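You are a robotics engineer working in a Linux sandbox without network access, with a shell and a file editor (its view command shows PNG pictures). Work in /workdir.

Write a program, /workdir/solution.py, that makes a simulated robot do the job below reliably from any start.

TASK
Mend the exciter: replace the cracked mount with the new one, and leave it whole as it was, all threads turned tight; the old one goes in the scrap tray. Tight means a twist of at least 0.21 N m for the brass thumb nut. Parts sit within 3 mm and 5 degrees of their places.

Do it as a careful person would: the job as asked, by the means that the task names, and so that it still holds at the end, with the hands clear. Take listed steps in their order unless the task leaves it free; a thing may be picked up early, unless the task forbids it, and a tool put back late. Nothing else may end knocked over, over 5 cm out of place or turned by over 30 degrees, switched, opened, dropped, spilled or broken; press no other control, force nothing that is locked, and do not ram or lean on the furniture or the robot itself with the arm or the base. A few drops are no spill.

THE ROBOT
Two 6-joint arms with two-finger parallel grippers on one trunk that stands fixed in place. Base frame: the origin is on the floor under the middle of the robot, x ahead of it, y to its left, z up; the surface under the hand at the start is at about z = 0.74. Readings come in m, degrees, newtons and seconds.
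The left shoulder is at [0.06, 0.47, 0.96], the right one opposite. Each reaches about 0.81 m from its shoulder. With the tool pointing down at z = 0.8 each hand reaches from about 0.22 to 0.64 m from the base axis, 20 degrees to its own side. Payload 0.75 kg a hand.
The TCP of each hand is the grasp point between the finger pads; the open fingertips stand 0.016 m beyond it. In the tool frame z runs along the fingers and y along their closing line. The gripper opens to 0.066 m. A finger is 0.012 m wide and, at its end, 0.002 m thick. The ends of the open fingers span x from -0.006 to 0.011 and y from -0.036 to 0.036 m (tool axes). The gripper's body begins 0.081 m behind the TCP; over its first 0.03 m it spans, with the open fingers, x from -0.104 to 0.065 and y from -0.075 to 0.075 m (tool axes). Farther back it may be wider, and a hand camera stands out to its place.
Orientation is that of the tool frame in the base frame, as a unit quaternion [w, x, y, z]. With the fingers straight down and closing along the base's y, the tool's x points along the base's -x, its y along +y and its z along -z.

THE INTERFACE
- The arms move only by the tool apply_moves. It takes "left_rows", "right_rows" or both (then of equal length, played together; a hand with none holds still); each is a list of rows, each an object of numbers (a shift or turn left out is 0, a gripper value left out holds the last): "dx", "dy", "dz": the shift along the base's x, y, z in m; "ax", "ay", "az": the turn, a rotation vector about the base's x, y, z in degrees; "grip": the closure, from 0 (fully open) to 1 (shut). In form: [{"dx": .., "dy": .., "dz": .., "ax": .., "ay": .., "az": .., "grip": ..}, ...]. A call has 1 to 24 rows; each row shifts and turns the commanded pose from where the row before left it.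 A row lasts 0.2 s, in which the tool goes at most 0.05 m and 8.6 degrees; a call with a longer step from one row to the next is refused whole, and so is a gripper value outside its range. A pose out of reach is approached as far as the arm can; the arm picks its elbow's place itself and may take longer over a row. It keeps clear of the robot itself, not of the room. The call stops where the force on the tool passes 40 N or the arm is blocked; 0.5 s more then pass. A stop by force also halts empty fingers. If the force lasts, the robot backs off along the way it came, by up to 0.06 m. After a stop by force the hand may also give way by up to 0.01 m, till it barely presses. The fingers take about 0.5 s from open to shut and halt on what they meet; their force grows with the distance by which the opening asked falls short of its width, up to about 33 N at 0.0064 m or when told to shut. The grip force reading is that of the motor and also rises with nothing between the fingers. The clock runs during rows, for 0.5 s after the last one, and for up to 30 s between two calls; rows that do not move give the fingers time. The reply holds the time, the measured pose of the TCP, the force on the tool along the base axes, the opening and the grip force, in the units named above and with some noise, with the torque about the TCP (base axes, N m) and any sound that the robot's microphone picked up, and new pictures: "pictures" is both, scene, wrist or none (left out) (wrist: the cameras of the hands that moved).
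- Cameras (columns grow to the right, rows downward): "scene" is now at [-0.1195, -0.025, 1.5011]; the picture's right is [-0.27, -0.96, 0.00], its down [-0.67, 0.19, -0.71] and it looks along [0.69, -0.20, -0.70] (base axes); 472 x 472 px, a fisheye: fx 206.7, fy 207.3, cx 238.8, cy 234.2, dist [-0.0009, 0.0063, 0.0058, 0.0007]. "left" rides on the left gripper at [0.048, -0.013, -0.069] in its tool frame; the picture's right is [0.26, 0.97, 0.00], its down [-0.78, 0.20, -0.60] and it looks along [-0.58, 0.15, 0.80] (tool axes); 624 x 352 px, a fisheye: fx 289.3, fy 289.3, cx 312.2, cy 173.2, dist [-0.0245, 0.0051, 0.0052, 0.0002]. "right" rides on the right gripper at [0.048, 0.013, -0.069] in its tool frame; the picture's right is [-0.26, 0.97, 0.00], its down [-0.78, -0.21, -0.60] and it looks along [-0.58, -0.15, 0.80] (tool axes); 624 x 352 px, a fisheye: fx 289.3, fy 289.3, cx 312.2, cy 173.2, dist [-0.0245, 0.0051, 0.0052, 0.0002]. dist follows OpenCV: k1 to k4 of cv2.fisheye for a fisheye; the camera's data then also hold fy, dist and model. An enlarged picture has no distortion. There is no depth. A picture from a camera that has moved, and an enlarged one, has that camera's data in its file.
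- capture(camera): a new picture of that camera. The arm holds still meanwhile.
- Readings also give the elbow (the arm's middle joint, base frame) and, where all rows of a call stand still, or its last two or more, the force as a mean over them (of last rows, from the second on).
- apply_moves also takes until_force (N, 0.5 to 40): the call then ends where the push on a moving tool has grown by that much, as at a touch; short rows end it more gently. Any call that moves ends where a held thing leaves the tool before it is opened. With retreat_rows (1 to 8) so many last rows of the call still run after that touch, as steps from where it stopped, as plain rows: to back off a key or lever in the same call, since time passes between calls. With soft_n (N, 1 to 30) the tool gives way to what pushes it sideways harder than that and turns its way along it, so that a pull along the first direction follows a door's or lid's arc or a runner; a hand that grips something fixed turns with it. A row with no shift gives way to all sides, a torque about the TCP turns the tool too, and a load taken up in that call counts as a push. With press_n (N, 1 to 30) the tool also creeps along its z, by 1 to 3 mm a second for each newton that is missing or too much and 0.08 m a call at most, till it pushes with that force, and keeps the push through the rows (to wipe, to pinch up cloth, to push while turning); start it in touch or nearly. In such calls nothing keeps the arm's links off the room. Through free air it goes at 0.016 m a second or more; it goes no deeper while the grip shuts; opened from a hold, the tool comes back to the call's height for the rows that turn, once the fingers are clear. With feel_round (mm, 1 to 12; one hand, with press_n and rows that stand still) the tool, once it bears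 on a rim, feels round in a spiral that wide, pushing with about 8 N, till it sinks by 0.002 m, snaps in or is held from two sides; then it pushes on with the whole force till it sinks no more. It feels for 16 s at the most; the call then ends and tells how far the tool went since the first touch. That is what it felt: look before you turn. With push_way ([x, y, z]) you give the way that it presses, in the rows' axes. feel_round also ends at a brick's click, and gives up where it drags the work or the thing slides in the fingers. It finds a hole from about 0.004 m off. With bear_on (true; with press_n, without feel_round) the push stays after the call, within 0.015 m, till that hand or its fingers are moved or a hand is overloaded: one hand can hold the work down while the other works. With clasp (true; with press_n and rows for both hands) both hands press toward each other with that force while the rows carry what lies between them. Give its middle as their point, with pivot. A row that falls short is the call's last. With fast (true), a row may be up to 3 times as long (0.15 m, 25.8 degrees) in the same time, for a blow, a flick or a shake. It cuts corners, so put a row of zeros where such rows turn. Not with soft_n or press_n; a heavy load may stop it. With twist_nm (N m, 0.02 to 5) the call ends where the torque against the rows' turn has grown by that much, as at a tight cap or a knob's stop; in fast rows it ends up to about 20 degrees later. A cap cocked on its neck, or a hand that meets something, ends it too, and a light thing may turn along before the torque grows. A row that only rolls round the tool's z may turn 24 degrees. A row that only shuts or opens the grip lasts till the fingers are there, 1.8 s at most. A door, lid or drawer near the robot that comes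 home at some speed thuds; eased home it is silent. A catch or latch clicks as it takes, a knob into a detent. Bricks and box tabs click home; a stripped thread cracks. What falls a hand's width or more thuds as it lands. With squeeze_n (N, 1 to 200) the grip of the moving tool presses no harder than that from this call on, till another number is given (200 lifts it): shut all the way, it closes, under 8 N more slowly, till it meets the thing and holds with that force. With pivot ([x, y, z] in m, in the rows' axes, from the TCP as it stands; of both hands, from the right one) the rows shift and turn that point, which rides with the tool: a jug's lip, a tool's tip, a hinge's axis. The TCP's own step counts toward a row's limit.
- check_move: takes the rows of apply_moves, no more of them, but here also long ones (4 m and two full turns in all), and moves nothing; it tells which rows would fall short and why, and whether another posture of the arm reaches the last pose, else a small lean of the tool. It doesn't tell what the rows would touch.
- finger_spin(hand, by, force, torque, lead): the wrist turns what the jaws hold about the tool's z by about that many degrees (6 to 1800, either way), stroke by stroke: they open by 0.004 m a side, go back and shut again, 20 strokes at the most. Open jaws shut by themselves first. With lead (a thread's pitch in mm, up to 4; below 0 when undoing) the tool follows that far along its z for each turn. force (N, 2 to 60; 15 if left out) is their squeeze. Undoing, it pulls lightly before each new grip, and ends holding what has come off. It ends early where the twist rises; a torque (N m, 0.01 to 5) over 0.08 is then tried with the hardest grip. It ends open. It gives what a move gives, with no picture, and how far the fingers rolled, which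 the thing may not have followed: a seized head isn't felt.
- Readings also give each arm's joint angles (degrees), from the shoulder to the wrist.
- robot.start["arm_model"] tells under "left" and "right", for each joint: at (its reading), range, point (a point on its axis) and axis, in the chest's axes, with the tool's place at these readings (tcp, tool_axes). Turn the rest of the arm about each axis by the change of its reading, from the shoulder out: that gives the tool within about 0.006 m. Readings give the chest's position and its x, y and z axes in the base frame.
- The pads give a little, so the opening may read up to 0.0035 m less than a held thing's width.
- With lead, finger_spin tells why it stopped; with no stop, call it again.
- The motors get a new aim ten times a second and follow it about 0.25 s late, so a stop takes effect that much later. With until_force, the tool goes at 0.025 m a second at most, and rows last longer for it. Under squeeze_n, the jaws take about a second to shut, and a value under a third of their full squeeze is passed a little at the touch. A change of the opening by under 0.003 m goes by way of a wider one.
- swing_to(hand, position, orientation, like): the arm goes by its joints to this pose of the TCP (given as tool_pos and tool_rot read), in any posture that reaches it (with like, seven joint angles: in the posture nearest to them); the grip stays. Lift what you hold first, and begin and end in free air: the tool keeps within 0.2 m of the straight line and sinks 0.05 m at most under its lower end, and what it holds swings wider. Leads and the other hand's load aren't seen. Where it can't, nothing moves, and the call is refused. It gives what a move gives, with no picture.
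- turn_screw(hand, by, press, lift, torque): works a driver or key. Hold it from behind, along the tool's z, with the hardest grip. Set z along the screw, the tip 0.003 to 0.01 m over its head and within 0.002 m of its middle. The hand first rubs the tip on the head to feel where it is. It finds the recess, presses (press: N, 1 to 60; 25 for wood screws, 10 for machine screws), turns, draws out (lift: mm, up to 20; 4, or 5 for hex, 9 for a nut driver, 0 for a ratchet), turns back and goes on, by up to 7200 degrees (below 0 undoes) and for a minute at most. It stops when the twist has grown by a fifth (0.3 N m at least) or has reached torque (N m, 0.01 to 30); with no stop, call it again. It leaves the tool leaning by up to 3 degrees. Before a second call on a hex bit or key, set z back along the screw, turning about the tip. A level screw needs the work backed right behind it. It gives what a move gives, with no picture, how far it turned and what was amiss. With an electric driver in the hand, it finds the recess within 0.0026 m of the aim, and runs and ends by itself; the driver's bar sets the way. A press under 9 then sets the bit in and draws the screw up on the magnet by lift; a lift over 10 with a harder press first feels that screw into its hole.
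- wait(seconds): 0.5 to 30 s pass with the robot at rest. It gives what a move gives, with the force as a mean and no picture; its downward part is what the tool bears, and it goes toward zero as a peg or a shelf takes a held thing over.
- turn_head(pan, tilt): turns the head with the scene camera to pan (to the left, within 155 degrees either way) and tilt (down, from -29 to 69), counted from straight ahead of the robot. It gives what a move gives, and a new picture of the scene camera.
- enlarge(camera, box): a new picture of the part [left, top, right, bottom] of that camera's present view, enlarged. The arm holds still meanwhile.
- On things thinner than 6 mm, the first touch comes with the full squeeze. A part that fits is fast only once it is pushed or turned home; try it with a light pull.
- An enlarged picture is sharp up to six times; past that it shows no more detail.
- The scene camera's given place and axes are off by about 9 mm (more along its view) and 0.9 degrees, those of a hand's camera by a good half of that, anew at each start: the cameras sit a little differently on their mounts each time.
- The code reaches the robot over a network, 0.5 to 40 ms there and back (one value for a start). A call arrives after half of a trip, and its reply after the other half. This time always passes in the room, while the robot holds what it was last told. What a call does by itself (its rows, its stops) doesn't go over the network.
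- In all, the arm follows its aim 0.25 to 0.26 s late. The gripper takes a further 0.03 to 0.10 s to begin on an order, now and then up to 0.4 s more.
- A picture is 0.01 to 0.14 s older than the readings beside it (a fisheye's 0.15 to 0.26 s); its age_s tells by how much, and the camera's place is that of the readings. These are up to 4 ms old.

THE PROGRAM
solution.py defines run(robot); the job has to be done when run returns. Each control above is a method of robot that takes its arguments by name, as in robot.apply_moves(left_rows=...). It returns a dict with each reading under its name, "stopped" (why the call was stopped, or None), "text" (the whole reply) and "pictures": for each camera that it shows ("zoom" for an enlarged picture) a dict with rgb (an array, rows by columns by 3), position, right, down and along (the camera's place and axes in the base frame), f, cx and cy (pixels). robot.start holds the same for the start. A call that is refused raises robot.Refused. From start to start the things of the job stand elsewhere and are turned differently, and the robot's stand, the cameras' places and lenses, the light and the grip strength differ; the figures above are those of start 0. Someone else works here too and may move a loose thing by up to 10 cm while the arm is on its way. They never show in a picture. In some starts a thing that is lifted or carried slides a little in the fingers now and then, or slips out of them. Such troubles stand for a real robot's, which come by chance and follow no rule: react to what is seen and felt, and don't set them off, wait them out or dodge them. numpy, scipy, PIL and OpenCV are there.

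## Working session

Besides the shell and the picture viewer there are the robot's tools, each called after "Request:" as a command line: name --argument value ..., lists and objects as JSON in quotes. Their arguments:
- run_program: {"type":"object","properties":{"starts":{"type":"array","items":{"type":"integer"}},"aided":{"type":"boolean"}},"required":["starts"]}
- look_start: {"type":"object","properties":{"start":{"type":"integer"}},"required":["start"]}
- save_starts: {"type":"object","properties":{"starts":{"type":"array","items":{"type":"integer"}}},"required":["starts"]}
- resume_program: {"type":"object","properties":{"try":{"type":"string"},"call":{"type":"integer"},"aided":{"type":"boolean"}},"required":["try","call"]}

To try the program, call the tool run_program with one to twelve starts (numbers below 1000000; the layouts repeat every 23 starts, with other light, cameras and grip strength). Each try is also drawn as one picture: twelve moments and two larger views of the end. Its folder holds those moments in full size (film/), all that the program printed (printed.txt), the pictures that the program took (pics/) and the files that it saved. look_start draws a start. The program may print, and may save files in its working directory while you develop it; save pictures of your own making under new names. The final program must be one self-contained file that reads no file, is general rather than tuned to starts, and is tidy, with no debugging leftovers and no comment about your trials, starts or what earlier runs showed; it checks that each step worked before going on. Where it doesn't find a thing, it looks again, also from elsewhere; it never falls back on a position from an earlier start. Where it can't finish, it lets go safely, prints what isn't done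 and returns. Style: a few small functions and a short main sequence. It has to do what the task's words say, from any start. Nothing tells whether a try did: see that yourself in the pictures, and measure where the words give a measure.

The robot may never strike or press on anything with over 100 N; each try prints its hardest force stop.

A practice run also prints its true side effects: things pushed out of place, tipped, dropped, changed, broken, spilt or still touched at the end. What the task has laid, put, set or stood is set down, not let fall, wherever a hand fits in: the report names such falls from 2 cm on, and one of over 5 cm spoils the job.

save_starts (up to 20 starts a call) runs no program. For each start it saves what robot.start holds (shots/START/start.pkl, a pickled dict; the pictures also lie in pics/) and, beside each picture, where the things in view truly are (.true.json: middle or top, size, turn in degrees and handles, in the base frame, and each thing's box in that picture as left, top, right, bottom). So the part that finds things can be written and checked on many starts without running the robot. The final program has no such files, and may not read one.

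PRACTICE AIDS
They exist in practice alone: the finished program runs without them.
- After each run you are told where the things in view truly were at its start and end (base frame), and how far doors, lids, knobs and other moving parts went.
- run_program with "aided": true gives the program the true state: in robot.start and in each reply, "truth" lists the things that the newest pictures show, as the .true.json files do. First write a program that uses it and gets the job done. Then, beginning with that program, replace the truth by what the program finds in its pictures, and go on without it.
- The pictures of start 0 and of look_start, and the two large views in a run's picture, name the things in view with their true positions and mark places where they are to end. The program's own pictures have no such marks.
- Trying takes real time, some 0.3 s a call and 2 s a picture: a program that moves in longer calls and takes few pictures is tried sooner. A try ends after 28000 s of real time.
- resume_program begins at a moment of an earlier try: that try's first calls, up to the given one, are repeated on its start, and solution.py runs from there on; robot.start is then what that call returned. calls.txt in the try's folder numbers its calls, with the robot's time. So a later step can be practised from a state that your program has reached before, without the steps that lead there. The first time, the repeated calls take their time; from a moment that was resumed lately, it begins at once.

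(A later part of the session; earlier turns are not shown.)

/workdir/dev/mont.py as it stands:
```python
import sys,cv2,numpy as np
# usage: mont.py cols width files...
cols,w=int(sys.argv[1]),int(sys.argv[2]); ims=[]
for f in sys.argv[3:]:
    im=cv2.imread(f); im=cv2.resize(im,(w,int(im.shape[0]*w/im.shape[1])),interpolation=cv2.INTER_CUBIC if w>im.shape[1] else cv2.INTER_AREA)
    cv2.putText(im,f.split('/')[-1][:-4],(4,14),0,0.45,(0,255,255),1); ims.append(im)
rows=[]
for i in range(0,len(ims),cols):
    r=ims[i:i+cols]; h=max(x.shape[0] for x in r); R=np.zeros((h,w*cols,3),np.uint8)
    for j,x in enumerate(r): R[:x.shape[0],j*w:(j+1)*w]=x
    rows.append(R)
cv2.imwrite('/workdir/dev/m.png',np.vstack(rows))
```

```bash
cd /workdir/runs; ls -d 042*; ls 042_start174 | head -80; grep -v '^   mv\|^   settle' 042_start174/notes.txt | cut -c1-220 | tail -n +30 | head -150
```

```text
042_start122
042_start127
042_start174
042_start180
042_start207
042_start208
042_start209
042_start216
042_start217
042_start222
042_start223
042_start224
calls.txt
ck01.ck
ck02.ck
ck03.ck
film
film.png
log.pkl
notes.txt
pics
printed.txt
s001_sought.jpg
s002_found.jpg
s003_found.jpg
s004_bed.jpg
s005_bed.jpg
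s006_gauge.jpg
s007_gauge.jpg
s008_gauge.jpg
s009_gauge.jpg
s010_gauge.jpg
s011_gauge.jpg
s012_bed.jpg
s013_bed.jpg
s014_found.jpg
s015_nut.jpg
s016_nut.jpg
s017_nut.jpg
s018_nut.jpg
s019_put.jpg
s020_sought.jpg
s021_sought.jpg
s022_sought.jpg
s023_sought.jpg
s024_sought.jpg
s025_sought.jpg
s026_sought.jpg
s027_found.jpg
solution.py
look right [-0.1 -0.2 -1.1 0.0 -0.0 -0.0] 0.77
  locate bed [-0.2 0.0 0.0 -0.0 0.0 0.2] -> [-0.2 0.0 0.0] 0.78
  shot 4
look right [-0.1 0.2 -0.1 -0.0 0.0 0.2] 0.83
  locate bed [0.0 0.0 0.0 -0.0 0.0 -0.0] -> [-0.2 0.0 0.0] 0.83
  shot 5
at r tip [-0.9 -78.3 66.3] z [7.2 6.8] F [6.1 5.9 -1.1] Tz 0.01 gap 44.10 0.10 q6 6.0 t 59.8 
  stroke r tip [-1.5 -80.1 65.3] z [6.8 6.6] F [7.3 6.4 0.6] Tz -0.08 gap 27.10 33.10 q6 -17.8 t 63.6 
     TRUE bed [495.0 15.0] -90.00 nut 821.00 44.00
  stroke r tip [-0.7 -77.0 66.4] z [7.0 7.1] F [-0.1 0.0 0.5] Tz -0.08 gap 28.30 10.70 q6 -43.2 t 69.2 
     TRUE bed [495.0 15.0] -90.00 nut 821.00 159.00
  stroke r tip [-0.8 -76.3 66.2] z [7.5 7.1] F [7.5 10.1 3.6] Tz -0.08 gap 28.50 11.00 q6 -43.8 t 76.9 
     TRUE bed [495.0 15.0] -90.00 nut 821.00 250.00
  stroke r tip [-0.8 -77.3 66.8] z [7.3 6.9] F [-6.7 -5.5 -0.2] Tz -0.02 gap 28.50 10.40 q6 -43.5 t 81.4 
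     TRUE bed [495.0 15.0] -90.00 nut 822.00 340.00
  stroke r tip [-0.6 -80.2 67.8] z [6.7 6.7] F [-3.6 -3.3 -0.2] Tz 0.01 gap 27.80 12.20 q6 -43.3 t 87.0 
     TRUE bed [495.0 15.0] -90.00 nut 822.00 69.00
  stroke r tip [-0.7 -80.2 68.0] z [6.8 6.6] F [1.8 0.9 -1.0] Tz -0.07 gap 28.00 10.60 q6 -44.1 t 91.5 
     TRUE bed [495.0 15.0] -90.00 nut 822.00 160.00
  locate bed [-0.1 -0.1 0.1 -0.0 -0.0 0.0] -> [-0.3 -0.1 0.1] 0.80
look right [0.0 0.0 -0.1 0.0 -0.1 0.0] 0.81
  locate bed [0.0 0.0 0.0 -0.0 -0.0 0.0] -> [-0.3 -0.1 0.1] 0.81
  locate right nut [0.0 0.1 1.4 0.0 -0.0 0.0] -> [-0.0 -77.9 62.6] 0.92
  GAUGE right nut 1.39
  shot 6
  stroke r tip [-0.7 -80.9 68.0] z [6.7 6.6] F [-0.2 -0.1 0.1] Tz -0.03 gap 28.40 11.30 q6 -43.2 t 99.5 
     TRUE bed [495.0 15.0] -90.00 nut 822.00 249.00
  stroke r tip [-0.5 -80.2 68.5] z [6.7 6.7] F [-1.1 -1.4 0.1] Tz -0.04 gap 27.90 10.00 q6 -44.6 t 104.0 
     TRUE bed [495.0 15.0] -90.00 nut 823.00 340.00
  stroke r tip [-0.6 -80.1 67.2] z [7.1 6.7] F [-4.9 -3.7 0.6] Tz -0.02 gap 27.60 10.80 q6 -43.3 t 111.9 
     TRUE bed [495.0 15.0] -90.00 nut 823.00 69.00
  stroke r tip [-0.8 -80.0 67.4] z [6.9 6.9] F [-7.3 -6.6 0.1] Tz -0.06 gap 28.40 10.60 q6 -43.6 t 116.4 
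     TRUE bed [495.0 15.0] -90.00 nut 823.00 159.00
  stroke r tip [-0.6 -79.2 68.5] z [7.0 6.9] F [0.5 1.2 0.8] Tz -0.04 gap 27.90 11.30 q6 -44.0 t 120.9 
     TRUE bed [495.0 15.0] -90.00 nut 824.00 250.00
  locate bed [-0.3 -0.2 0.2 -0.0 0.0 0.2] -> [-0.6 -0.3 0.3] 0.80
look right [0.0 -0.0 -0.3 0.1 -0.0 -0.0] 0.83
  locate bed [0.1 0.0 -0.1 -0.0 0.0 -0.1] -> [-0.5 -0.3 0.2] 0.81
  locate right nut [-0.0 0.2 1.5 0.0 -0.0 0.0] -> [-0.2 -78.0 64.2] 0.94
  GAUGE right nut 2.89
  shot 7
  stroke r tip [-0.3 -79.1 68.5] z [7.0 7.0] F [1.7 2.7 0.5] Tz -0.06 gap 28.00 11.30 q6 -42.5 t 129.2 
     TRUE bed [495.0 15.0] -90.00 nut 824.00 339.00
  stroke r tip [-0.3 -79.4 69.6] z [7.0 6.8] F [2.9 3.5 3.1] Tz -0.05 gap 28.10 10.70 q6 -44.7 t 133.9 
     TRUE bed [495.0 15.0] -90.00 nut 824.00 71.00
  stroke r tip [-0.5 -78.6 69.4] z [7.0 7.0] F [-3.4 -1.6 -0.1] Tz -0.06 gap 27.90 10.20 q6 -43.4 t 138.3 
     TRUE bed [495.0 15.0] -90.00 nut 825.00 160.00
  stroke r tip [-0.4 -79.5 68.7] z [7.0 7.0] F [-7.5 -5.9 -0.1] Tz -0.05 gap 28.00 10.90 q6 -44.3 t 142.8 
     TRUE bed [495.0 15.0] -90.00 nut 825.00 250.00
  stroke r tip [-0.2 -78.9 69.5] z [7.0 6.9] F [-6.5 -5.1 0.6] Tz -0.05 gap 28.00 11.10 q6 -44.1 t 147.5 
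     TRUE bed [495.0 15.0] -90.00 nut 825.00 340.00
  locate bed [0.1 -0.1 -0.1 0.0 -0.0 -0.1] -> [-0.4 -0.4 0.1] 0.80
look right [-0.1 -0.0 0.2 0.0 -0.1 0.0] 0.82
  locate bed [0.0 0.0 -0.0 -0.0 0.0 -0.0] -> [-0.4 -0.4 0.1] 0.81
  locate right nut [-0.0 0.1 1.7 0.0 -0.0 0.0] -> [-0.2 -78.2 65.7] 0.92
  GAUGE right nut 4.55
  shot 8
  stroke r tip [-0.6 -79.2 68.4] z [7.2 7.1] F [-9.5 -8.1 -1.2] Tz -0.09 gap 28.10 9.50 q6 -42.9 t 155.9 
     TRUE bed [495.0 15.0] -90.00 nut 826.00 69.00
  stroke r tip [-0.3 -79.8 68.4] z [7.2 6.9] F [-7.2 -5.0 -0.6] Tz -0.06 gap 28.00 10.90 q6 -44.1 t 160.2 
     TRUE bed [495.0 15.0] -90.00 nut 826.00 160.00
  stroke r tip [-0.2 -79.0 69.7] z [7.1 7.0] F [-0.4 1.0 0.8] Tz -0.02 gap 27.90 11.00 q6 -44.3 t 164.8 
     TRUE bed [495.0 15.0] -90.00 nut 826.00 250.00
  stroke r tip [-0.7 -78.1 69.8] z [7.2 7.2] F [-6.6 -4.2 -0.9] Tz -0.01 gap 27.90 10.30 q6 -44.1 t 169.1 
     TRUE bed [495.0 15.0] -90.00 nut 827.00 340.00
  stroke r tip [-0.3 -80.2 67.5] z [7.2 6.9] F [-4.2 -2.8 -0.5] Tz -0.02 gap 27.50 8.90 q6 -43.6 t 173.6 
     TRUE bed [495.0 15.0] -90.00 nut 827.00 70.00
  locate bed [-0.2 -0.0 0.1 -0.0 0.0 0.1] -> [-0.6 -0.4 0.1] 0.81
look right [-0.0 0.0 -0.2 0.0 -0.1 0.0] 0.82
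  locate bed [0.0 0.0 -0.0 0.0 0.0 -0.0] -> [-0.5 -0.4 0.1] 0.80
  locate right nut [-0.0 0.1 1.5 0.0 -0.0 0.0] -> [-0.3 -78.2 67.2] 0.92
  GAUGE right nut 6.01
  shot 9
  stroke r tip [-0.4 -79.8 70.9] z [6.8 7.3] F [-2.3 -2.9 0.4] Tz -0.03 gap 27.90 10.60 q6 -43.8 t 183.9 
     TRUE bed [495.0 15.0] -90.00 nut 827.00 159.00
  stroke r tip [-0.4 -79.1 72.8] z [6.9 7.1] F [-0.4 0.0 0.7] Tz -0.07 gap 28.20 10.80 q6 -44.3 t 188.8 
     TRUE bed [495.0 15.0] -90.00 nut 827.00 250.00
  stroke r tip [-0.0 -78.9 71.5] z [7.1 7.3] F [1.1 0.1 0.4] Tz -0.07 gap 28.10 10.70 q6 -44.0 t 193.2 
     TRUE bed [495.0 15.0] -90.00 nut 828.00 340.00
  stroke r tip [-0.7 -80.0 72.1] z [6.8 7.1] F [-11.7 -10.7 -0.5] Tz 0.04 gap 27.50 9.50 q6 -44.6 t 197.7 
     TRUE bed [495.0 15.0] -90.00 nut 830.00 70.00
  stroke r tip [-0.5 -79.8 72.6] z [6.8 7.1] F [-7.8 -9.3 0.0] Tz -0.02 gap 27.20 8.80 q6 -44.6 t 202.7 
     TRUE bed [495.0 15.0] -90.00 nut 830.00 162.00
  locate bed [0.3 0.5 -0.0 0.0 0.0 0.0] -> [-0.2 0.2 0.1] 0.81
look right [0.0 0.1 0.1 -0.1 0.1 -0.0] 0.81
  locate bed [0.0 -0.0 -0.0 0.0 0.0 -0.0] -> [-0.2 0.2 0.0] 0.81
  locate right nut [0.1 -0.2 1.2 0.0 0.0 0.0] -> [0.2 -77.9 68.3] 0.92
  GAUGE right nut 7.23
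  shot 10
  stroke r tip [-0.7 -79.1 72.7] z [6.9 7.2] F [-6.1 -7.1 0.2] Tz 0.02 gap 27.60 9.40 q6 -43.4 t 211.2 
     TRUE bed [495.0 15.0] -90.00 nut 829.00 250.00
  stroke r tip [-0.7 -78.4 73.1] z [6.9 7.2] F [-1.6 -1.2 1.3] Tz -0.03 gap 27.60 8.70 q6 -44.5 t 215.7 
     TRUE bed [495.0 15.0] -90.00 nut 829.00 341.00
  stroke r tip [-0.5 -79.9 72.3] z [6.9 7.1] F [0.9 -0.8 0.4] Tz -0.04 gap 27.30 9.20 q6 -44.6 t 220.4 
     TRUE bed [495.0 15.0] -90.00 nut 829.00 72.00
  stroke r tip [-0.8 -78.8 73.4] z [7.0 7.1] F [-4.8 -4.8 -1.1] Tz -0.02 gap 27.40 9.00 q6 -44.5 t 225.4 
     TRUE bed [495.0 15.0] -90.00 nut 830.00 162.00
  stroke r tip [-0.4 -79.2 75.4] z [6.9 7.0] F [-3.3 -3.1 0.9] Tz -0.05 gap 27.30 9.10 q6 -43.9 t 230.4 
     TRUE bed [495.0 15.0] -90.00 nut 832.00 251.00
  locate bed [0.1 -0.1 0.0 -0.0 0.0 0.1] -> [-0.2 0.0 0.1] 0.82
look right [-0.1 -0.1 0.2 0.1 -0.1 -0.0] 0.83
  locate bed [0.0 0.0 0.0 -0.0 0.0 -0.0] -> [-0.1 0.0 0.1] 0.82
  locate right nut [-0.1 -0.1 -0.3 0.0 -0.1 0.0] -> [0.1 -78.0 68.1] 0.93
  GAUGE right nut 6.89
  shot 11
SPOT platform 16.48 [80.0 180.0] 60.00
SPOT right nut 12.24 [80.0 -200.0] 0.00
PLAN right nut [80.0 -200.0 0.0] 5.35 right 15 43.50 29.23
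look right [-0.3 -0.4 -0.6 -0.0 -0.1 -0.1] 0.78
  locate bed [0.1 0.1 -0.1 -0.0 0.0 -0.1] -> [-0.0 0.1 0.0] 0.77
  shot 12
look right [-0.0 0.2 0.3 -0.1 -0.0 -0.0] 0.78
  locate bed [-0.0 0.0 -0.0 0.0 0.0 0.0] -> [-0.0 0.1 -0.0] 0.76
  shot 13
at r tip [0.0 -76.6 72.7] z [11.8 11.5] F [0.0 0.2 -0.7] Tz 0.00 gap 44.10 0.00 q6 5.5 t 264.9 
shut r tip [1.6 -75.9 72.7] z [12.1 12.0] F [6.8 7.7 0.3] Tz 0.02 gap 27.60 9.00 q6 5.2 t 267.2 
STOPPED stopped in row 9 (right hand): the held thing left the tool; the commanded pose is now the measured one
TROUBLE take_off the right hand was stopped in row 9 (right hand): the held thing left the tool; the commanded pose is now the measured one
  seek right nut 0.44 0.53 [-164.1 -39.1 1.4] 89.13
  seek right nut 0.45 0.48 [-174.3 -43.7 -10.6] 25.04
  seek right nut 0.54 0.71 [-174.2 -39.2 -12.0] 0.00
  seek right nut 0.57 0.63 [-166.7 -39.5 -8.1] 27.01
  seek right nut 0.57 0.84 [-171.6 -39.4 3.0] 180.00
  shot 14
SPOT platform 16.60 [80.0 180.0] 60.00
SPOT right nut 36.80 [130.0 -300.0] 0.00
PLAN right nut [130.0 -300.0 0.0] 27.64 right -31.17 120.06 48.27
look right [1.3 1.3 1.5 0.2 0.3 -0.0] 0.71
  locate right nut [1.1 -0.4 -4.0 -2.4 -2.2 0.1] -> [-170.5 -39.9 -1.1] 0.79
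  shot 15
look right [0.1 0.3 0.7 0.1 0.3 -0.0] 0.76
  locate right nut [-0.3 0.3 1.2 -1.5 -0.4 0.1] -> [-170.8 -39.5 0.1] 0.74
  shot 16
at r tip [-169.6 -37.3 -9.0] z [15.5 -23.9] F [6.3 16.7 7.0] Tz -0.09 gap 43.90 0.30 q6 -39.8 t 319.0 
shut r tip [-171.4 -37.5 -9.2] z [15.1 -24.1] F [-0.9 -1.4 4.9] Tz 0.04 gap 27.20 33.10 q6 -39.8 t 320.4 
lifted r tip [-173.6 -36.5 97.7] z [14.7 -24.1] F [1.6 3.7 -5.8] Tz 0.09 gap 27.00 33.10 q6 -45.1 t 324.5 
look right [0.0 0.1 0.2 -0.1 0.1 -0.2] 0.81
  locate right nut [0.7 0.3 0.1 1.2 -0.8 -0.0] -> [-172.3 -38.2 107.7] 0.63
  shot 17
look right [-0.1 -1.6 -1.6 -0.5 -0.3 -0.2] 0.64
  locate right nut [-0.2 -0.4 -0.3 1.9 -1.1 0.1] -> [125.2 -307.6 34.7] 0.57
  shot 18
down r tip [134.4 -298.2 17.4] z [26.7 29.7] F [-8.3 -3.1 7.2] Tz 0.19 gap 27.00 33.40 q6 -93.0 t 338.0 
  part [-1.9 -6.0 17.7] 107.85
look right [-0.1 0.1 -0.7 0.1 -0.1 0.1] 0.74
  shot 19
  seek right nut 0.22 0.36 [122.8 -309.5 14.6] 87.22
  seek right nut 0.22 0.36 [141.8 -296.0 13.8] 93.34
  seek right nut 0.23 0.61 [131.3 -305.1 1.0] 9.39
  seek right nut 0.25 0.56 [135.4 -294.9 14.8] 88.19
```

```bash
cd /workdir/dev; cat dbg.py; cat faults.py; cat build.sh final.sh
```

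```text
import pickle, os, time
np.set_printoptions(precision=4, suppress=True, linewidth=170)
MM = np.array([1e3, 1e3, 1e3, 1, 1, 1])
def fmt(a):
    if isinstance(a, np.ndarray): return '['+' '.join('%.1f' % x for x in a.ravel())+']'
    return '%.2f' % a if isinstance(a, float) else str(a)
_out = open('notes.txt', 'w', buffering=1)
def note(*a): _out.write(' '.join(map(fmt, a))+'\n')
class Log:
    def __init__(s, robot): s.r = robot; s.log = []; s.start = robot.start; s.Refused = robot.Refused
    def __getattr__(s, name):
        if name.startswith('__'): raise AttributeError(name)
        def f(**kw):
            out = getattr(s.r, name)(**kw)
            rec = {k: v for k, v in out.items() if k != 'pictures'}
            rec['pictures'] = {c: {a: b for a, b in p.items() if a != 'rgb'} for c, p in (out.get('pictures') or {}).items()}
            s.log.append((name, kw, rec))
            return out
        return f
    def save(s): pickle.dump(s.log, open('log.pkl', 'wb'))
def extra(o): return [l[:110] for l in o['text'].split('\n') if not l.startswith(('left', 'right', 'chest', 'head', 'clock', 'stops so far'))]
def st(h, tag=''):
    o = h.reply; note(tag, h.side[0], 'tip', carry(h.frame(), TIP)*1e3, 'z', h.frame()[:2, 2]*57.3, 'F', np.array(o[h.side+'_contact_force']), 'Tz', o[h.side+'_ft_torque'][2], 'gap', h.gap*1e3, o[h.side+'_gripper_force'], 'q6 %.1f t %.1f' % (h.joints[5], o['clock']), extra(o) or '')
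def truth(hand):
    T = hand.reply.get('truth') or []
    bed = [t for t in T if t['name'] == 'exciter bed']; nut = sorted([t for t in T if t['name'] == 'brass thumb nut'], key=lambda t: norm(np.array(t['centre']) - carry(hand.reading, TIP)))
    if bed and nut: note('     TRUE bed', np.array(bed[0]['centre'][:2]) * 1e3, bed[0]['yaw'], 'nut', nut[0]['centre'][2] * 1e3, (nut[0]['yaw'] - bed[0]['yaw']) % 360)
def where(scene, hand, part, y):
    local = inv(scene.bed.frame()) @ part.frame(); o = hand.reply
    line = ('  WHERE', (local[:3, 3] - [0, y, STUD_TOP])*1e3, local[:2, 2]*57.3, heading_of(local[:2, 0]), 'F', np.array(o[hand.side+'_contact_force']), 'gap', hand.gap*1e3, o['clock'])
    if o['clock'] != where.last: note(*line)
    where.last = o['clock']
where.last = 0
def shot(scene, v, tag):
    shot.n += 1; im = v.rgb[..., ::-1].copy(); note('  shot', shot.n)
    P, _ = v.contour([p.thing() for p in scene.parts], v.screens, spacing=5.0)
    for u in v.project(carry(inv(v.pose), P)): cv2.circle(im, tuple(int(x) for x in u*16), 10, (0, 0, 255), -1, cv2.LINE_AA, 4)
    cv2.imwrite(f's{shot.n:03}_{tag}.jpg', im, [cv2.IMWRITE_JPEG_QUALITY, 92])
shot.n = 0
def named(scene): return {p.name: p for p in scene.parts + [scene.tray, scene.spare]} | {h.side: h for h in scene.hands}
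def dump(scene, k, result):
    N = named(scene); key = lambda o: next((n for n in N if N[n] is o), None)
    pickle.dump(dict(hands=[{a: b for a, b in h.__dict__.items() if a != 'robot'} | {'reply': {a: b for a, b in h.reply.items() if a != 'pictures'}} for h in scene.hands], parts={n: (p.place, key(p.on)) for n, p in N.items() if isinstance(p, Part)},
                     known=[p.name for p in scene.parts], head=scene.head, wide=scene.wide.__dict__ | {'lab': 0, 'slopes': 0, 'field': 0}, k=k, result=key(result)), open(f'ck{k:02}.ck', 'wb'))
    note('CHECKPOINT', k, 'calls', len(scene.robot.log), 't', scene.robot.log[-1][2].get('clock'))
def undump(scene, D):
    N = named(scene)
    for h, d in zip(scene.hands, D['hands']): h.__dict__.update(d); h.read(scene.robot.start) if 'left_tool_pos' in scene.robot.start else 0
    for n, (place, on) in D['parts'].items(): N[n].place, N[n].on = place, N.get(on)
    scene.parts = [N[n] for n in D['known']]; scene.head = D['head']; scene.wide = View.__new__(View); scene.wide.__dict__.update(D['wide'])
    return N.get(D['result'])
final_run = run
def run(robot):
    import traceback
    if os.getcwd().endswith('start118'):
        real = put
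        def bad(scene, part, *a):
            if part.kind == 'bush': raise Trouble('test')
            return real(scene, part, *a)
        globals()['put'] = bad
        return final_run(robot)
    r = Log(robot); D = None; words = 'start'
    if RESUME: D = pickle.load(open(RESUME, 'rb')); r.start = dict(pickle.load(open('/workdir/shots/0/start.pkl', 'rb')), **robot.start)
    scene = Scene(r); k = 0
    try:
        if D: undump(scene, D); scene.cracked = scene.mounts[0]
        if 'experiment' in globals(): words = 'experiment'; experiment(scene)
        for k, (words, *step) in enumerate(steps(scene), 1):
            if D and k <= globals().get('DONE', D['k']): continue
            if k > STOP: break
            note('STEP', k, words); attempt(scene, words, *step); dump(scene, k, None)
        print('all done')
    except Exception as e:
        print('FAILED', words, traceback.format_exc()[-250:]); note(traceback.format_exc())
    finally:
        r.save()
START = int(os.getcwd().split('start')[-1])
FAULTS = {
 186: ['shut:mount', 'tray', 'nip'],            # layout 2
 130: ['lifted:left mount', 'believe:platform'],  # 15
 119: ['shut:platform', 'slide:platform', 'spin'],  # 4
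 116: ['lifted:platform', 'slide:bush', 'right'],   # 1
 115: ['right', 'slip_on:nut'],  # 0
 127: ['right', 'tray', 'slip_on:platform'],  # 12
 120: ['bed'],  # 5
 122: ['bed12'],  # 7
 207: ['slip_on:platform', 'slide:bush', 'slip_on:nut'],
 208: ['lifted:platform', 'lifted:left mount', 'slip_on:mount'],
 217: ['slip_on:platform', 'lifted:bush'],
 222: ['believe:platform'],
 224: ['yaw'],
}.get(START, [])
def fire(key, part=None):
    for f in FAULTS:
        a, _, b = f.partition(':')
        if a == key and (not b or part.name.endswith(b)):
            FAULTS.remove(f); note('FAULT', f); print('FAULT', f); return True
def wrap(name, before=None, after=None):
    real = globals()[name]
    def f(*a, **k):
        if before: before(*a)
        out = real(*a, **k)
        if after: after(*a)
        return out
    f.__name__ = name; globals()[name] = f
def boom(key, part=None):
    if fire(key, part): raise Trouble('injected')
_move = Hand.move
def move(self, goal, pace=0.025, touching=False):
    part = SCENE[0].held(self) if SCENE else None
    if part and pace == 0.012: boom('shut', part)
    _move(self, goal, pace, touching)
    if part and pace == 0.012: boom('lifted', part)
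Hand.move = move; SCENE = []
def experiment(scene): SCENE.append(scene)
def _put(scene, part, place, heading):
    if place.on is scene.tray and fire('tray'): scene.tray.place = pose((0.05, -0.04, 0)) @ scene.tray.place
wrap('put', _put)
def _put_on(scene, part, y):
    if fire('believe', part): part.place = nudged(part.place, np.array([-0.03, 0.06 * np.sign(part.place[1, 3]), 0, 0, 0, 20]))
    if part is scene.platform and fire('bed12'): scene.bed.place = nudged(scene.bed.place, np.array([0.02, 0.02, 0, 0, 0, 5]))
    if part is scene.platform and fire('yaw'): scene.bed.place = nudged(scene.bed.place, np.array([-0.003, 0, 0, 0, 0, 2.2]))
wrap('put_on', _put_on)
def _take_off(scene, part, y):
    if part.name == 'left bush' and fire('bed'): scene.bed.place = nudged(scene.bed.place, np.array([0.04, 0.05, 0, 0, 0, 10]))
wrap('take_off', _take_off)
wrap('nip', None, lambda *a: boom('nip'))
wrap('spin', None, lambda *a: boom('spin'))
wrap('slip_on', None, lambda scene, part, *a: boom('slip_on', part))
wrap('slide_down', None, lambda scene, part, y, heading, height: height != UNDER_THREAD and boom('slide', part))
def _scrap(scene):
    if fire('right'): scene.cracked = scene.mounts[1]
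wrap('scrap', _scrap)
#!/bin/bash
# build.sh [checkpoint file|-] [last step] [extra files]: development build
cd /workdir/dev; r=${1:--}; s=${2:-99}; shift; shift
{ cat p[0-9]_*.py dbg.py; echo "RESUME, STOP = '${r/#-/}', $s"; for f in "$@"; do cat $f; done; } > ../solution.py
python -m py_compile ../solution.py
#!/bin/bash
cd /workdir/dev; cat p[0-9]_*.py | grep -v '# DBG$' > ../solution.py; python -m py_compile ../solution.py
```

```bash
cd /workdir/runs; awk '/shot 18/{f=1} f' 042_start174/notes.txt | grep -v '^   settle' | cut -c1-230 | head -150; cat 042_start174/printed.txt | cut -c1-200
```

```text
  shot 18
   mv r - short [0.0 0.1 0.3 0.1 0.2 0.1] ways [1.0 -1.0] dq [2.6 -0.9] q3 89 sag [-1.6 -0.6 0.1] fr [1.5 0.4 0.4] miss [-2.7 0.6 -3.0 0.2 0.6 0.0] 
down r tip [134.4 -298.2 17.4] z [26.7 29.7] F [-8.3 -3.1 7.2] Tz 0.19 gap 27.00 33.40 q6 -93.0 t 338.0 
  part [-1.9 -6.0 17.7] 107.85
   mv r - short [-0.0 0.3 0.1 0.7 -0.2 -0.5] ways [-1.0 0.0] dq [-4.7 0.2] q3 89 sag [-1.6 -0.6 0.1] fr [1.4 0.4 0.3] miss [0.2 -0.4 -2.7 0.1 0.1 -0.3] 
look right [-0.1 0.1 -0.7 0.1 -0.1 0.1] 0.74
  shot 19
  seek right nut 0.22 0.36 [122.8 -309.5 14.6] 87.22
  seek right nut 0.22 0.36 [141.8 -296.0 13.8] 93.34
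  seek right nut 0.23 0.61 [131.3 -305.1 1.0] 9.39
  seek right nut 0.25 0.56 [135.4 -294.9 14.8] 88.19
  seek right nut 0.28 0.59 [124.4 -311.1 15.2] 91.24
  shot 20
   mv r - short [-0.0 0.2 0.4 0.2 -0.4 -0.3] ways [-1.0 -1.0] dq [-8.7 -3.0] q3 86 sag [-1.5 -0.5 -0.0] fr [1.4 0.4 0.3] miss [-0.9 -0.9 -4.0 -0.2 0.2 -0.1] 
   mv r - short [-0.0 -0.2 0.1 0.0 0.1 -0.1] ways [-1.0 1.0] dq [-49.3 33.6] q3 120 sag [-1.6 -0.5 -0.0] fr [1.4 0.4 0.3] miss [-0.7 -0.3 0.4 0.0 -0.0 0.1] 
  seek right nut 0.33 0.39 [123.1 -359.7 -8.8] 25.14
  seek right nut 0.34 0.36 [299.1 -156.2 -5.8] 23.46
  seek right nut 0.35 0.32 [296.4 -201.8 3.0] 89.16
  seek right nut 0.36 0.32 [298.2 -203.0 3.9] 91.10
  seek right nut 0.37 0.28 [298.2 -200.1 3.8] 89.41
  shot 21
  seek right nut 0.12 0.23 [163.2 90.1 18.3] 90.83
  seek right nut 0.14 0.16 [169.7 289.6 21.6] 86.15
  seek right nut 0.14 0.30 [161.2 96.3 16.2] 91.07
  seek right nut 0.14 0.29 [-137.4 108.8 18.6] 22.75
  seek right nut 0.25 0.37 [164.0 270.3 7.7] 29.13
  shot 22
  seek right nut 0.27 0.59 [123.6 -307.8 13.9] 89.92
  seek right nut 0.29 0.26 [126.6 -362.1 2.1] 88.65
  seek right nut 0.30 0.29 [117.9 -353.0 -9.2] 24.71
  seek right nut 0.31 0.39 [123.9 -360.8 -8.4] 25.04
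  seek right nut 0.32 0.57 [-82.3 -235.2 4.2] 25.23
  shot 23
  seek right nut 0.18 0.49 [-143.6 63.4 3.7] 83.81
  seek right nut 0.18 0.34 [-24.3 -14.6 59.7] 91.35
  seek right nut 0.19 0.49 [-166.9 83.6 2.7] 96.17
  seek right nut 0.19 0.43 [-16.2 -71.3 46.0] 0.00
  seek right nut 0.21 0.37 [-52.2 -29.3 4.0] 28.36
  shot 24
   mv r - short [0.1 -0.2 0.5 -0.2 -0.5 0.1] ways [1.0 -1.0] dq [44.3 -40.3] q3 80 sag [-1.6 -0.4 -0.0] fr [1.4 0.4 0.3] miss [-0.4 -0.2 -0.4 -0.1 -0.3 0.0] 
look right [0.3 -0.2 0.9 -0.1 -0.0 -0.0] 0.92
  seek right nut 0.26 0.51 [207.0 -364.8 2.8] 92.47
  seek right nut 0.27 0.43 [128.7 -304.0 -0.0] 0.00
  seek right nut 0.28 0.38 [135.0 -304.9 3.0] 25.04
  seek right nut 0.29 0.60 [124.5 -310.8 15.7] 90.91
  seek right nut 0.30 0.53 [206.9 -349.6 5.1] 88.88
  shot 25
   mv r - short [0.0 -0.0 -0.2 -0.2 0.3 0.5] ways [-1.0 1.0] dq [-12.1 19.2] q3 98 sag [-1.6 -0.4 0.1] fr [1.4 0.3 0.3] miss [0.1 -0.7 1.0 -0.2 0.1 -0.4] 
look right [0.3 0.3 0.1 -0.1 0.0 -0.1] 0.84
  seek right nut 0.24 0.46 [113.9 -366.5 -9.5] 24.82
  seek right nut 0.25 0.63 [158.7 -353.1 4.6] 92.21
  seek right nut 0.26 0.35 [109.6 -465.1 2.8] 90.84
  seek right nut 0.26 0.34 [128.7 -465.0 3.7] 89.43
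  seek right nut 0.26 0.60 [158.4 -368.0 4.0] 87.27
  shot 26
   mv r - short [0.2 0.3 -0.3 -0.3 -0.0 0.2] ways [1.0 -1.0] dq [5.4 -8.3] q3 90 sag [-1.6 -0.5 0.1] fr [1.5 0.4 0.3] miss [1.3 1.1 -0.5 -0.2 -0.1 0.0] 
look right [0.0 1.2 0.6 -0.1 0.1 -0.1] 0.81
  seek right nut 0.25 0.33 [123.4 -330.7 2.3] 93.54
  seek right nut 0.26 0.43 [137.5 -300.1 4.0] 24.89
  seek right nut 0.27 0.74 [124.8 -310.3 15.5] 89.53
  seek right nut 0.28 0.33 [130.4 -364.6 3.5] 89.03
  seek right nut 0.29 0.53 [121.4 -307.0 15.1] 89.53
  shot 27
SPOT right nut 101.77 [130.0 -300.0] 0.00
PLAN right nut [130.0 -300.0 0.0] 96.40 right -3.83 58.63 48.27
TROUBLE take_off a pose is out of the right arm's reach
   mv r - short [-0.1 -0.1 0.3 -0.1 -0.3 -0.1] ways [-1.0 -1.0] dq [-1.5 -3.8] q3 86 sag [-1.6 -0.4 -0.0] fr [1.5 0.3 0.2] miss [0.0 -1.0 -0.9 -0.1 -0.1 0.0] 
   mv r - short [0.2 0.0 -0.1 -0.3 0.2 0.2] ways [-1.0 1.0] dq [-36.2 34.0] q3 120 sag [-1.6 -0.4 0.0] fr [1.5 0.3 0.3] miss [-0.3 -0.3 0.3 -0.3 0.1 0.1] 
  seek bed 0.25 0.36 [-20.3 -0.9 6.9] 0.00
  seek bed 0.29 0.82 [0.8 0.0 0.0] 0.00
  seek bed 0.39 0.82 [0.8 0.1 0.0] 0.00
  seek bed 0.41 0.82 [0.8 0.1 0.0] 0.00
  seek bed 0.55 0.82 [0.8 0.1 0.0] 0.00
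check_bed 0.82 [0.8 -0.0 0.0 0.1 -0.0 0.0]
SPOT platform 15.96 [90.0 170.0] 45.00
SPOT right nut 101.77 [130.0 -300.0] 0.00
PLAN right nut [130.0 -300.0 0.0] 96.40 right -3.83 58.63 48.27
TROUBLE take_off a pose is out of the right arm's reach
  seek bed 0.25 0.82 [0.8 0.1 0.0] 0.00
  seek bed 0.26 0.82 [0.8 0.1 0.0] 0.00
  seek bed 0.40 0.82 [0.8 0.1 0.0] 0.00
  seek bed 0.42 0.82 [0.8 0.1 0.0] 0.00
  seek bed 0.56 0.82 [0.8 0.1 0.0] 0.00
check_bed 0.82 [0.0 -0.0 0.0 0.0 0.0 0.0]
SPOT platform 15.96 [90.0 170.0] 45.00
SPOT right nut 101.77 [130.0 -300.0] 0.00
PLAN right nut [130.0 -300.0 0.0] 96.40 right -3.83 58.63 48.27
TROUBLE take_off a pose is out of the right arm's reach
  seek bed 0.25 0.82 [0.8 0.1 0.0] 0.00
  seek bed 0.26 0.82 [0.8 0.1 0.0] 0.00
  seek bed 0.40 0.82 [0.8 0.1 0.0] 0.00
  seek bed 0.42 0.82 [0.8 0.1 0.0] 0.00
  seek bed 0.56 0.82 [0.8 0.1 0.0] 0.00
check_bed 0.82 [0.0 0.0 -0.0 -0.0 -0.0 -0.0]
SPOT platform 15.96 [90.0 170.0] 45.00
SPOT right nut 101.77 [130.0 -300.0] 0.00
PLAN right nut [130.0 -300.0 0.0] 96.40 right -3.83 58.63 48.27
TROUBLE take_off a pose is out of the right arm's reach
  seek bed 0.25 0.82 [0.8 0.0 0.0] 0.00
  seek bed 0.26 0.82 [0.8 0.0 0.0] 0.00
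  seek bed 0.40 0.82 [0.8 0.0 0.0] 0.00
  seek bed 0.42 0.82 [0.8 0.0 0.0] 0.00
  seek bed 0.57 0.82 [0.8 0.0 0.0] 0.00
check_bed 0.82 [-0.0 -0.0 0.0 0.0 -0.0 -0.0]
SPOT platform 15.96 [90.0 170.0] 45.00
SPOT right nut 101.77 [130.0 -300.0] 0.00
PLAN right nut [130.0 -300.0 0.0] 96.40 right -3.83 58.63 48.27
TROUBLE take_off a pose is out of the right arm's reach
  seek bed 0.25 0.82 [0.8 0.1 0.0] 0.00
  seek bed 0.26 0.82 [0.8 0.1 0.0] 0.00
  seek bed 0.40 0.82 [0.8 0.1 0.0] 0.00
  seek bed 0.42 0.82 [0.8 0.1 0.0] 0.00
  seek bed 0.57 0.82 [0.8 0.1 0.0] 0.00
check_bed 0.82 [-0.0 0.0 -0.0 -0.0 0.0 -0.0]
SPOT platform 15.95 [90.0 170.0] 45.00
SPOT right nut 101.77 [130.0 -300.0] 0.00
PLAN right nut [130.0 -300.0 0.0] 96.40 right -3.83 58.63 48.27
TROUBLE take_off a pose is out of the right arm's reach
  seek bed 0.25 0.82 [0.8 0.1 0.0] 0.00
  seek bed 0.26 0.82 [0.8 0.1 0.0] 0.00
  seek bed 0.40 0.82 [0.8 0.1 0.0] 0.00
  seek bed 0.42 0.82 [0.8 0.1 0.0] 0.00
  seek bed 0.56 0.82 [0.8 0.0 0.0] 0.00
check_bed 0.82 [0.0 -0.0 0.0 0.0 -0.0 -0.0]
SPOT platform 15.96 [90.0 170.0] 45.00
SPOT right nut 101.77 [130.0 -300.0] 0.00
PLAN right nut [130.0 -300.0 0.0] 96.40 right -3.83 58.63 48.27
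TROUBLE take_off a pose is out of the right arm's reach
  seek bed 0.25 0.82 [0.8 0.0 0.0] 0.00
  seek bed 0.26 0.82 [0.8 0.0 0.0] 0.00
  seek bed 0.40 0.82 [0.8 0.1 0.0] 0.00
  seek bed 0.42 0.82 [0.8 0.0 0.0] 0.00
  seek bed 0.56 0.82 [0.8 0.1 0.0] 0.00
check_bed 0.82 [0.0 0.0 -0.0 -0.0 -0.0 0.0]
SPOT platform 15.96 [90.0 170.0] 45.00
SPOT right nut 101.77 [130.0 -300.0] 0.00
PLAN right nut [130.0 -300.0 0.0] 96.40 right -3.83 58.63 48.27
TROUBLE take_off a pose is out of the right arm's reach
  seek bed 0.25 0.82 [0.8 0.1 0.0] 0.00
  seek bed 0.26 0.82 [0.8 0.1 0.0] 0.00
  seek bed 0.40 0.82 [0.8 0.1 0.0] 0.00
  seek bed 0.42 0.82 [0.8 0.1 0.0] 0.00
  seek bed 0.56 0.82 [0.8 0.1 0.0] 0.00
check_bed 0.82 [0.0 -0.0 -0.0 0.0 0.0 -0.0]
SPOT platform 15.96 [90.0 170.0] 45.00
SPOT right nut 101.77 [130.0 -300.0] 0.00
PLAN right nut [130.0 -300.0 0.0] 96.40 right -3.83 58.63 48.27
TROUBLE take_off a pose is out of the right arm's reach
Traceback (most recent call last):
  File "solution.py", line 1518, in run
Could not take off the right nut: the right hand was stopped in row 9 (right hand): the held thing left the tool; the commanded pose is now the measured one.
Could not take off the right nut: a pose is out of the right arm's reach.
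Could not take off the right nut: a pose is out of the right arm's reach.
Could not take off the right nut: a pose is out of the right arm's reach.
Could not take off the right nut: a pose is out of the right arm's reach.
Could not take off the right nut: a pose is out of the right arm's reach.
Could not take off the right nut: a pose is out of the right arm's reach.
Could not take off the right nut: a pose is out of the right arm's reach.
Could not take off the right nut: a pose is out of the right arm's reach.
Could not take off the right nut: a pose is out of the right arm's reach.
FAILED take off the right nut e, k, None)
                            ~~~~~~~^^^^^^^^^^^^^^^^^^^^^
  File "solution.py", line 1416, in attempt
    raise Trouble(f"trying to {words} fails again and again")
<run_path>.Trouble: trying to take off the right nut fails again and again
```

```bash
cd /workdir/runs; python ../dev/mont.py 3 624 042_start174/s01{4,8,9}* 042_start174/s02{0,1,4,5,6,7}*
```

```text
(no output)
```

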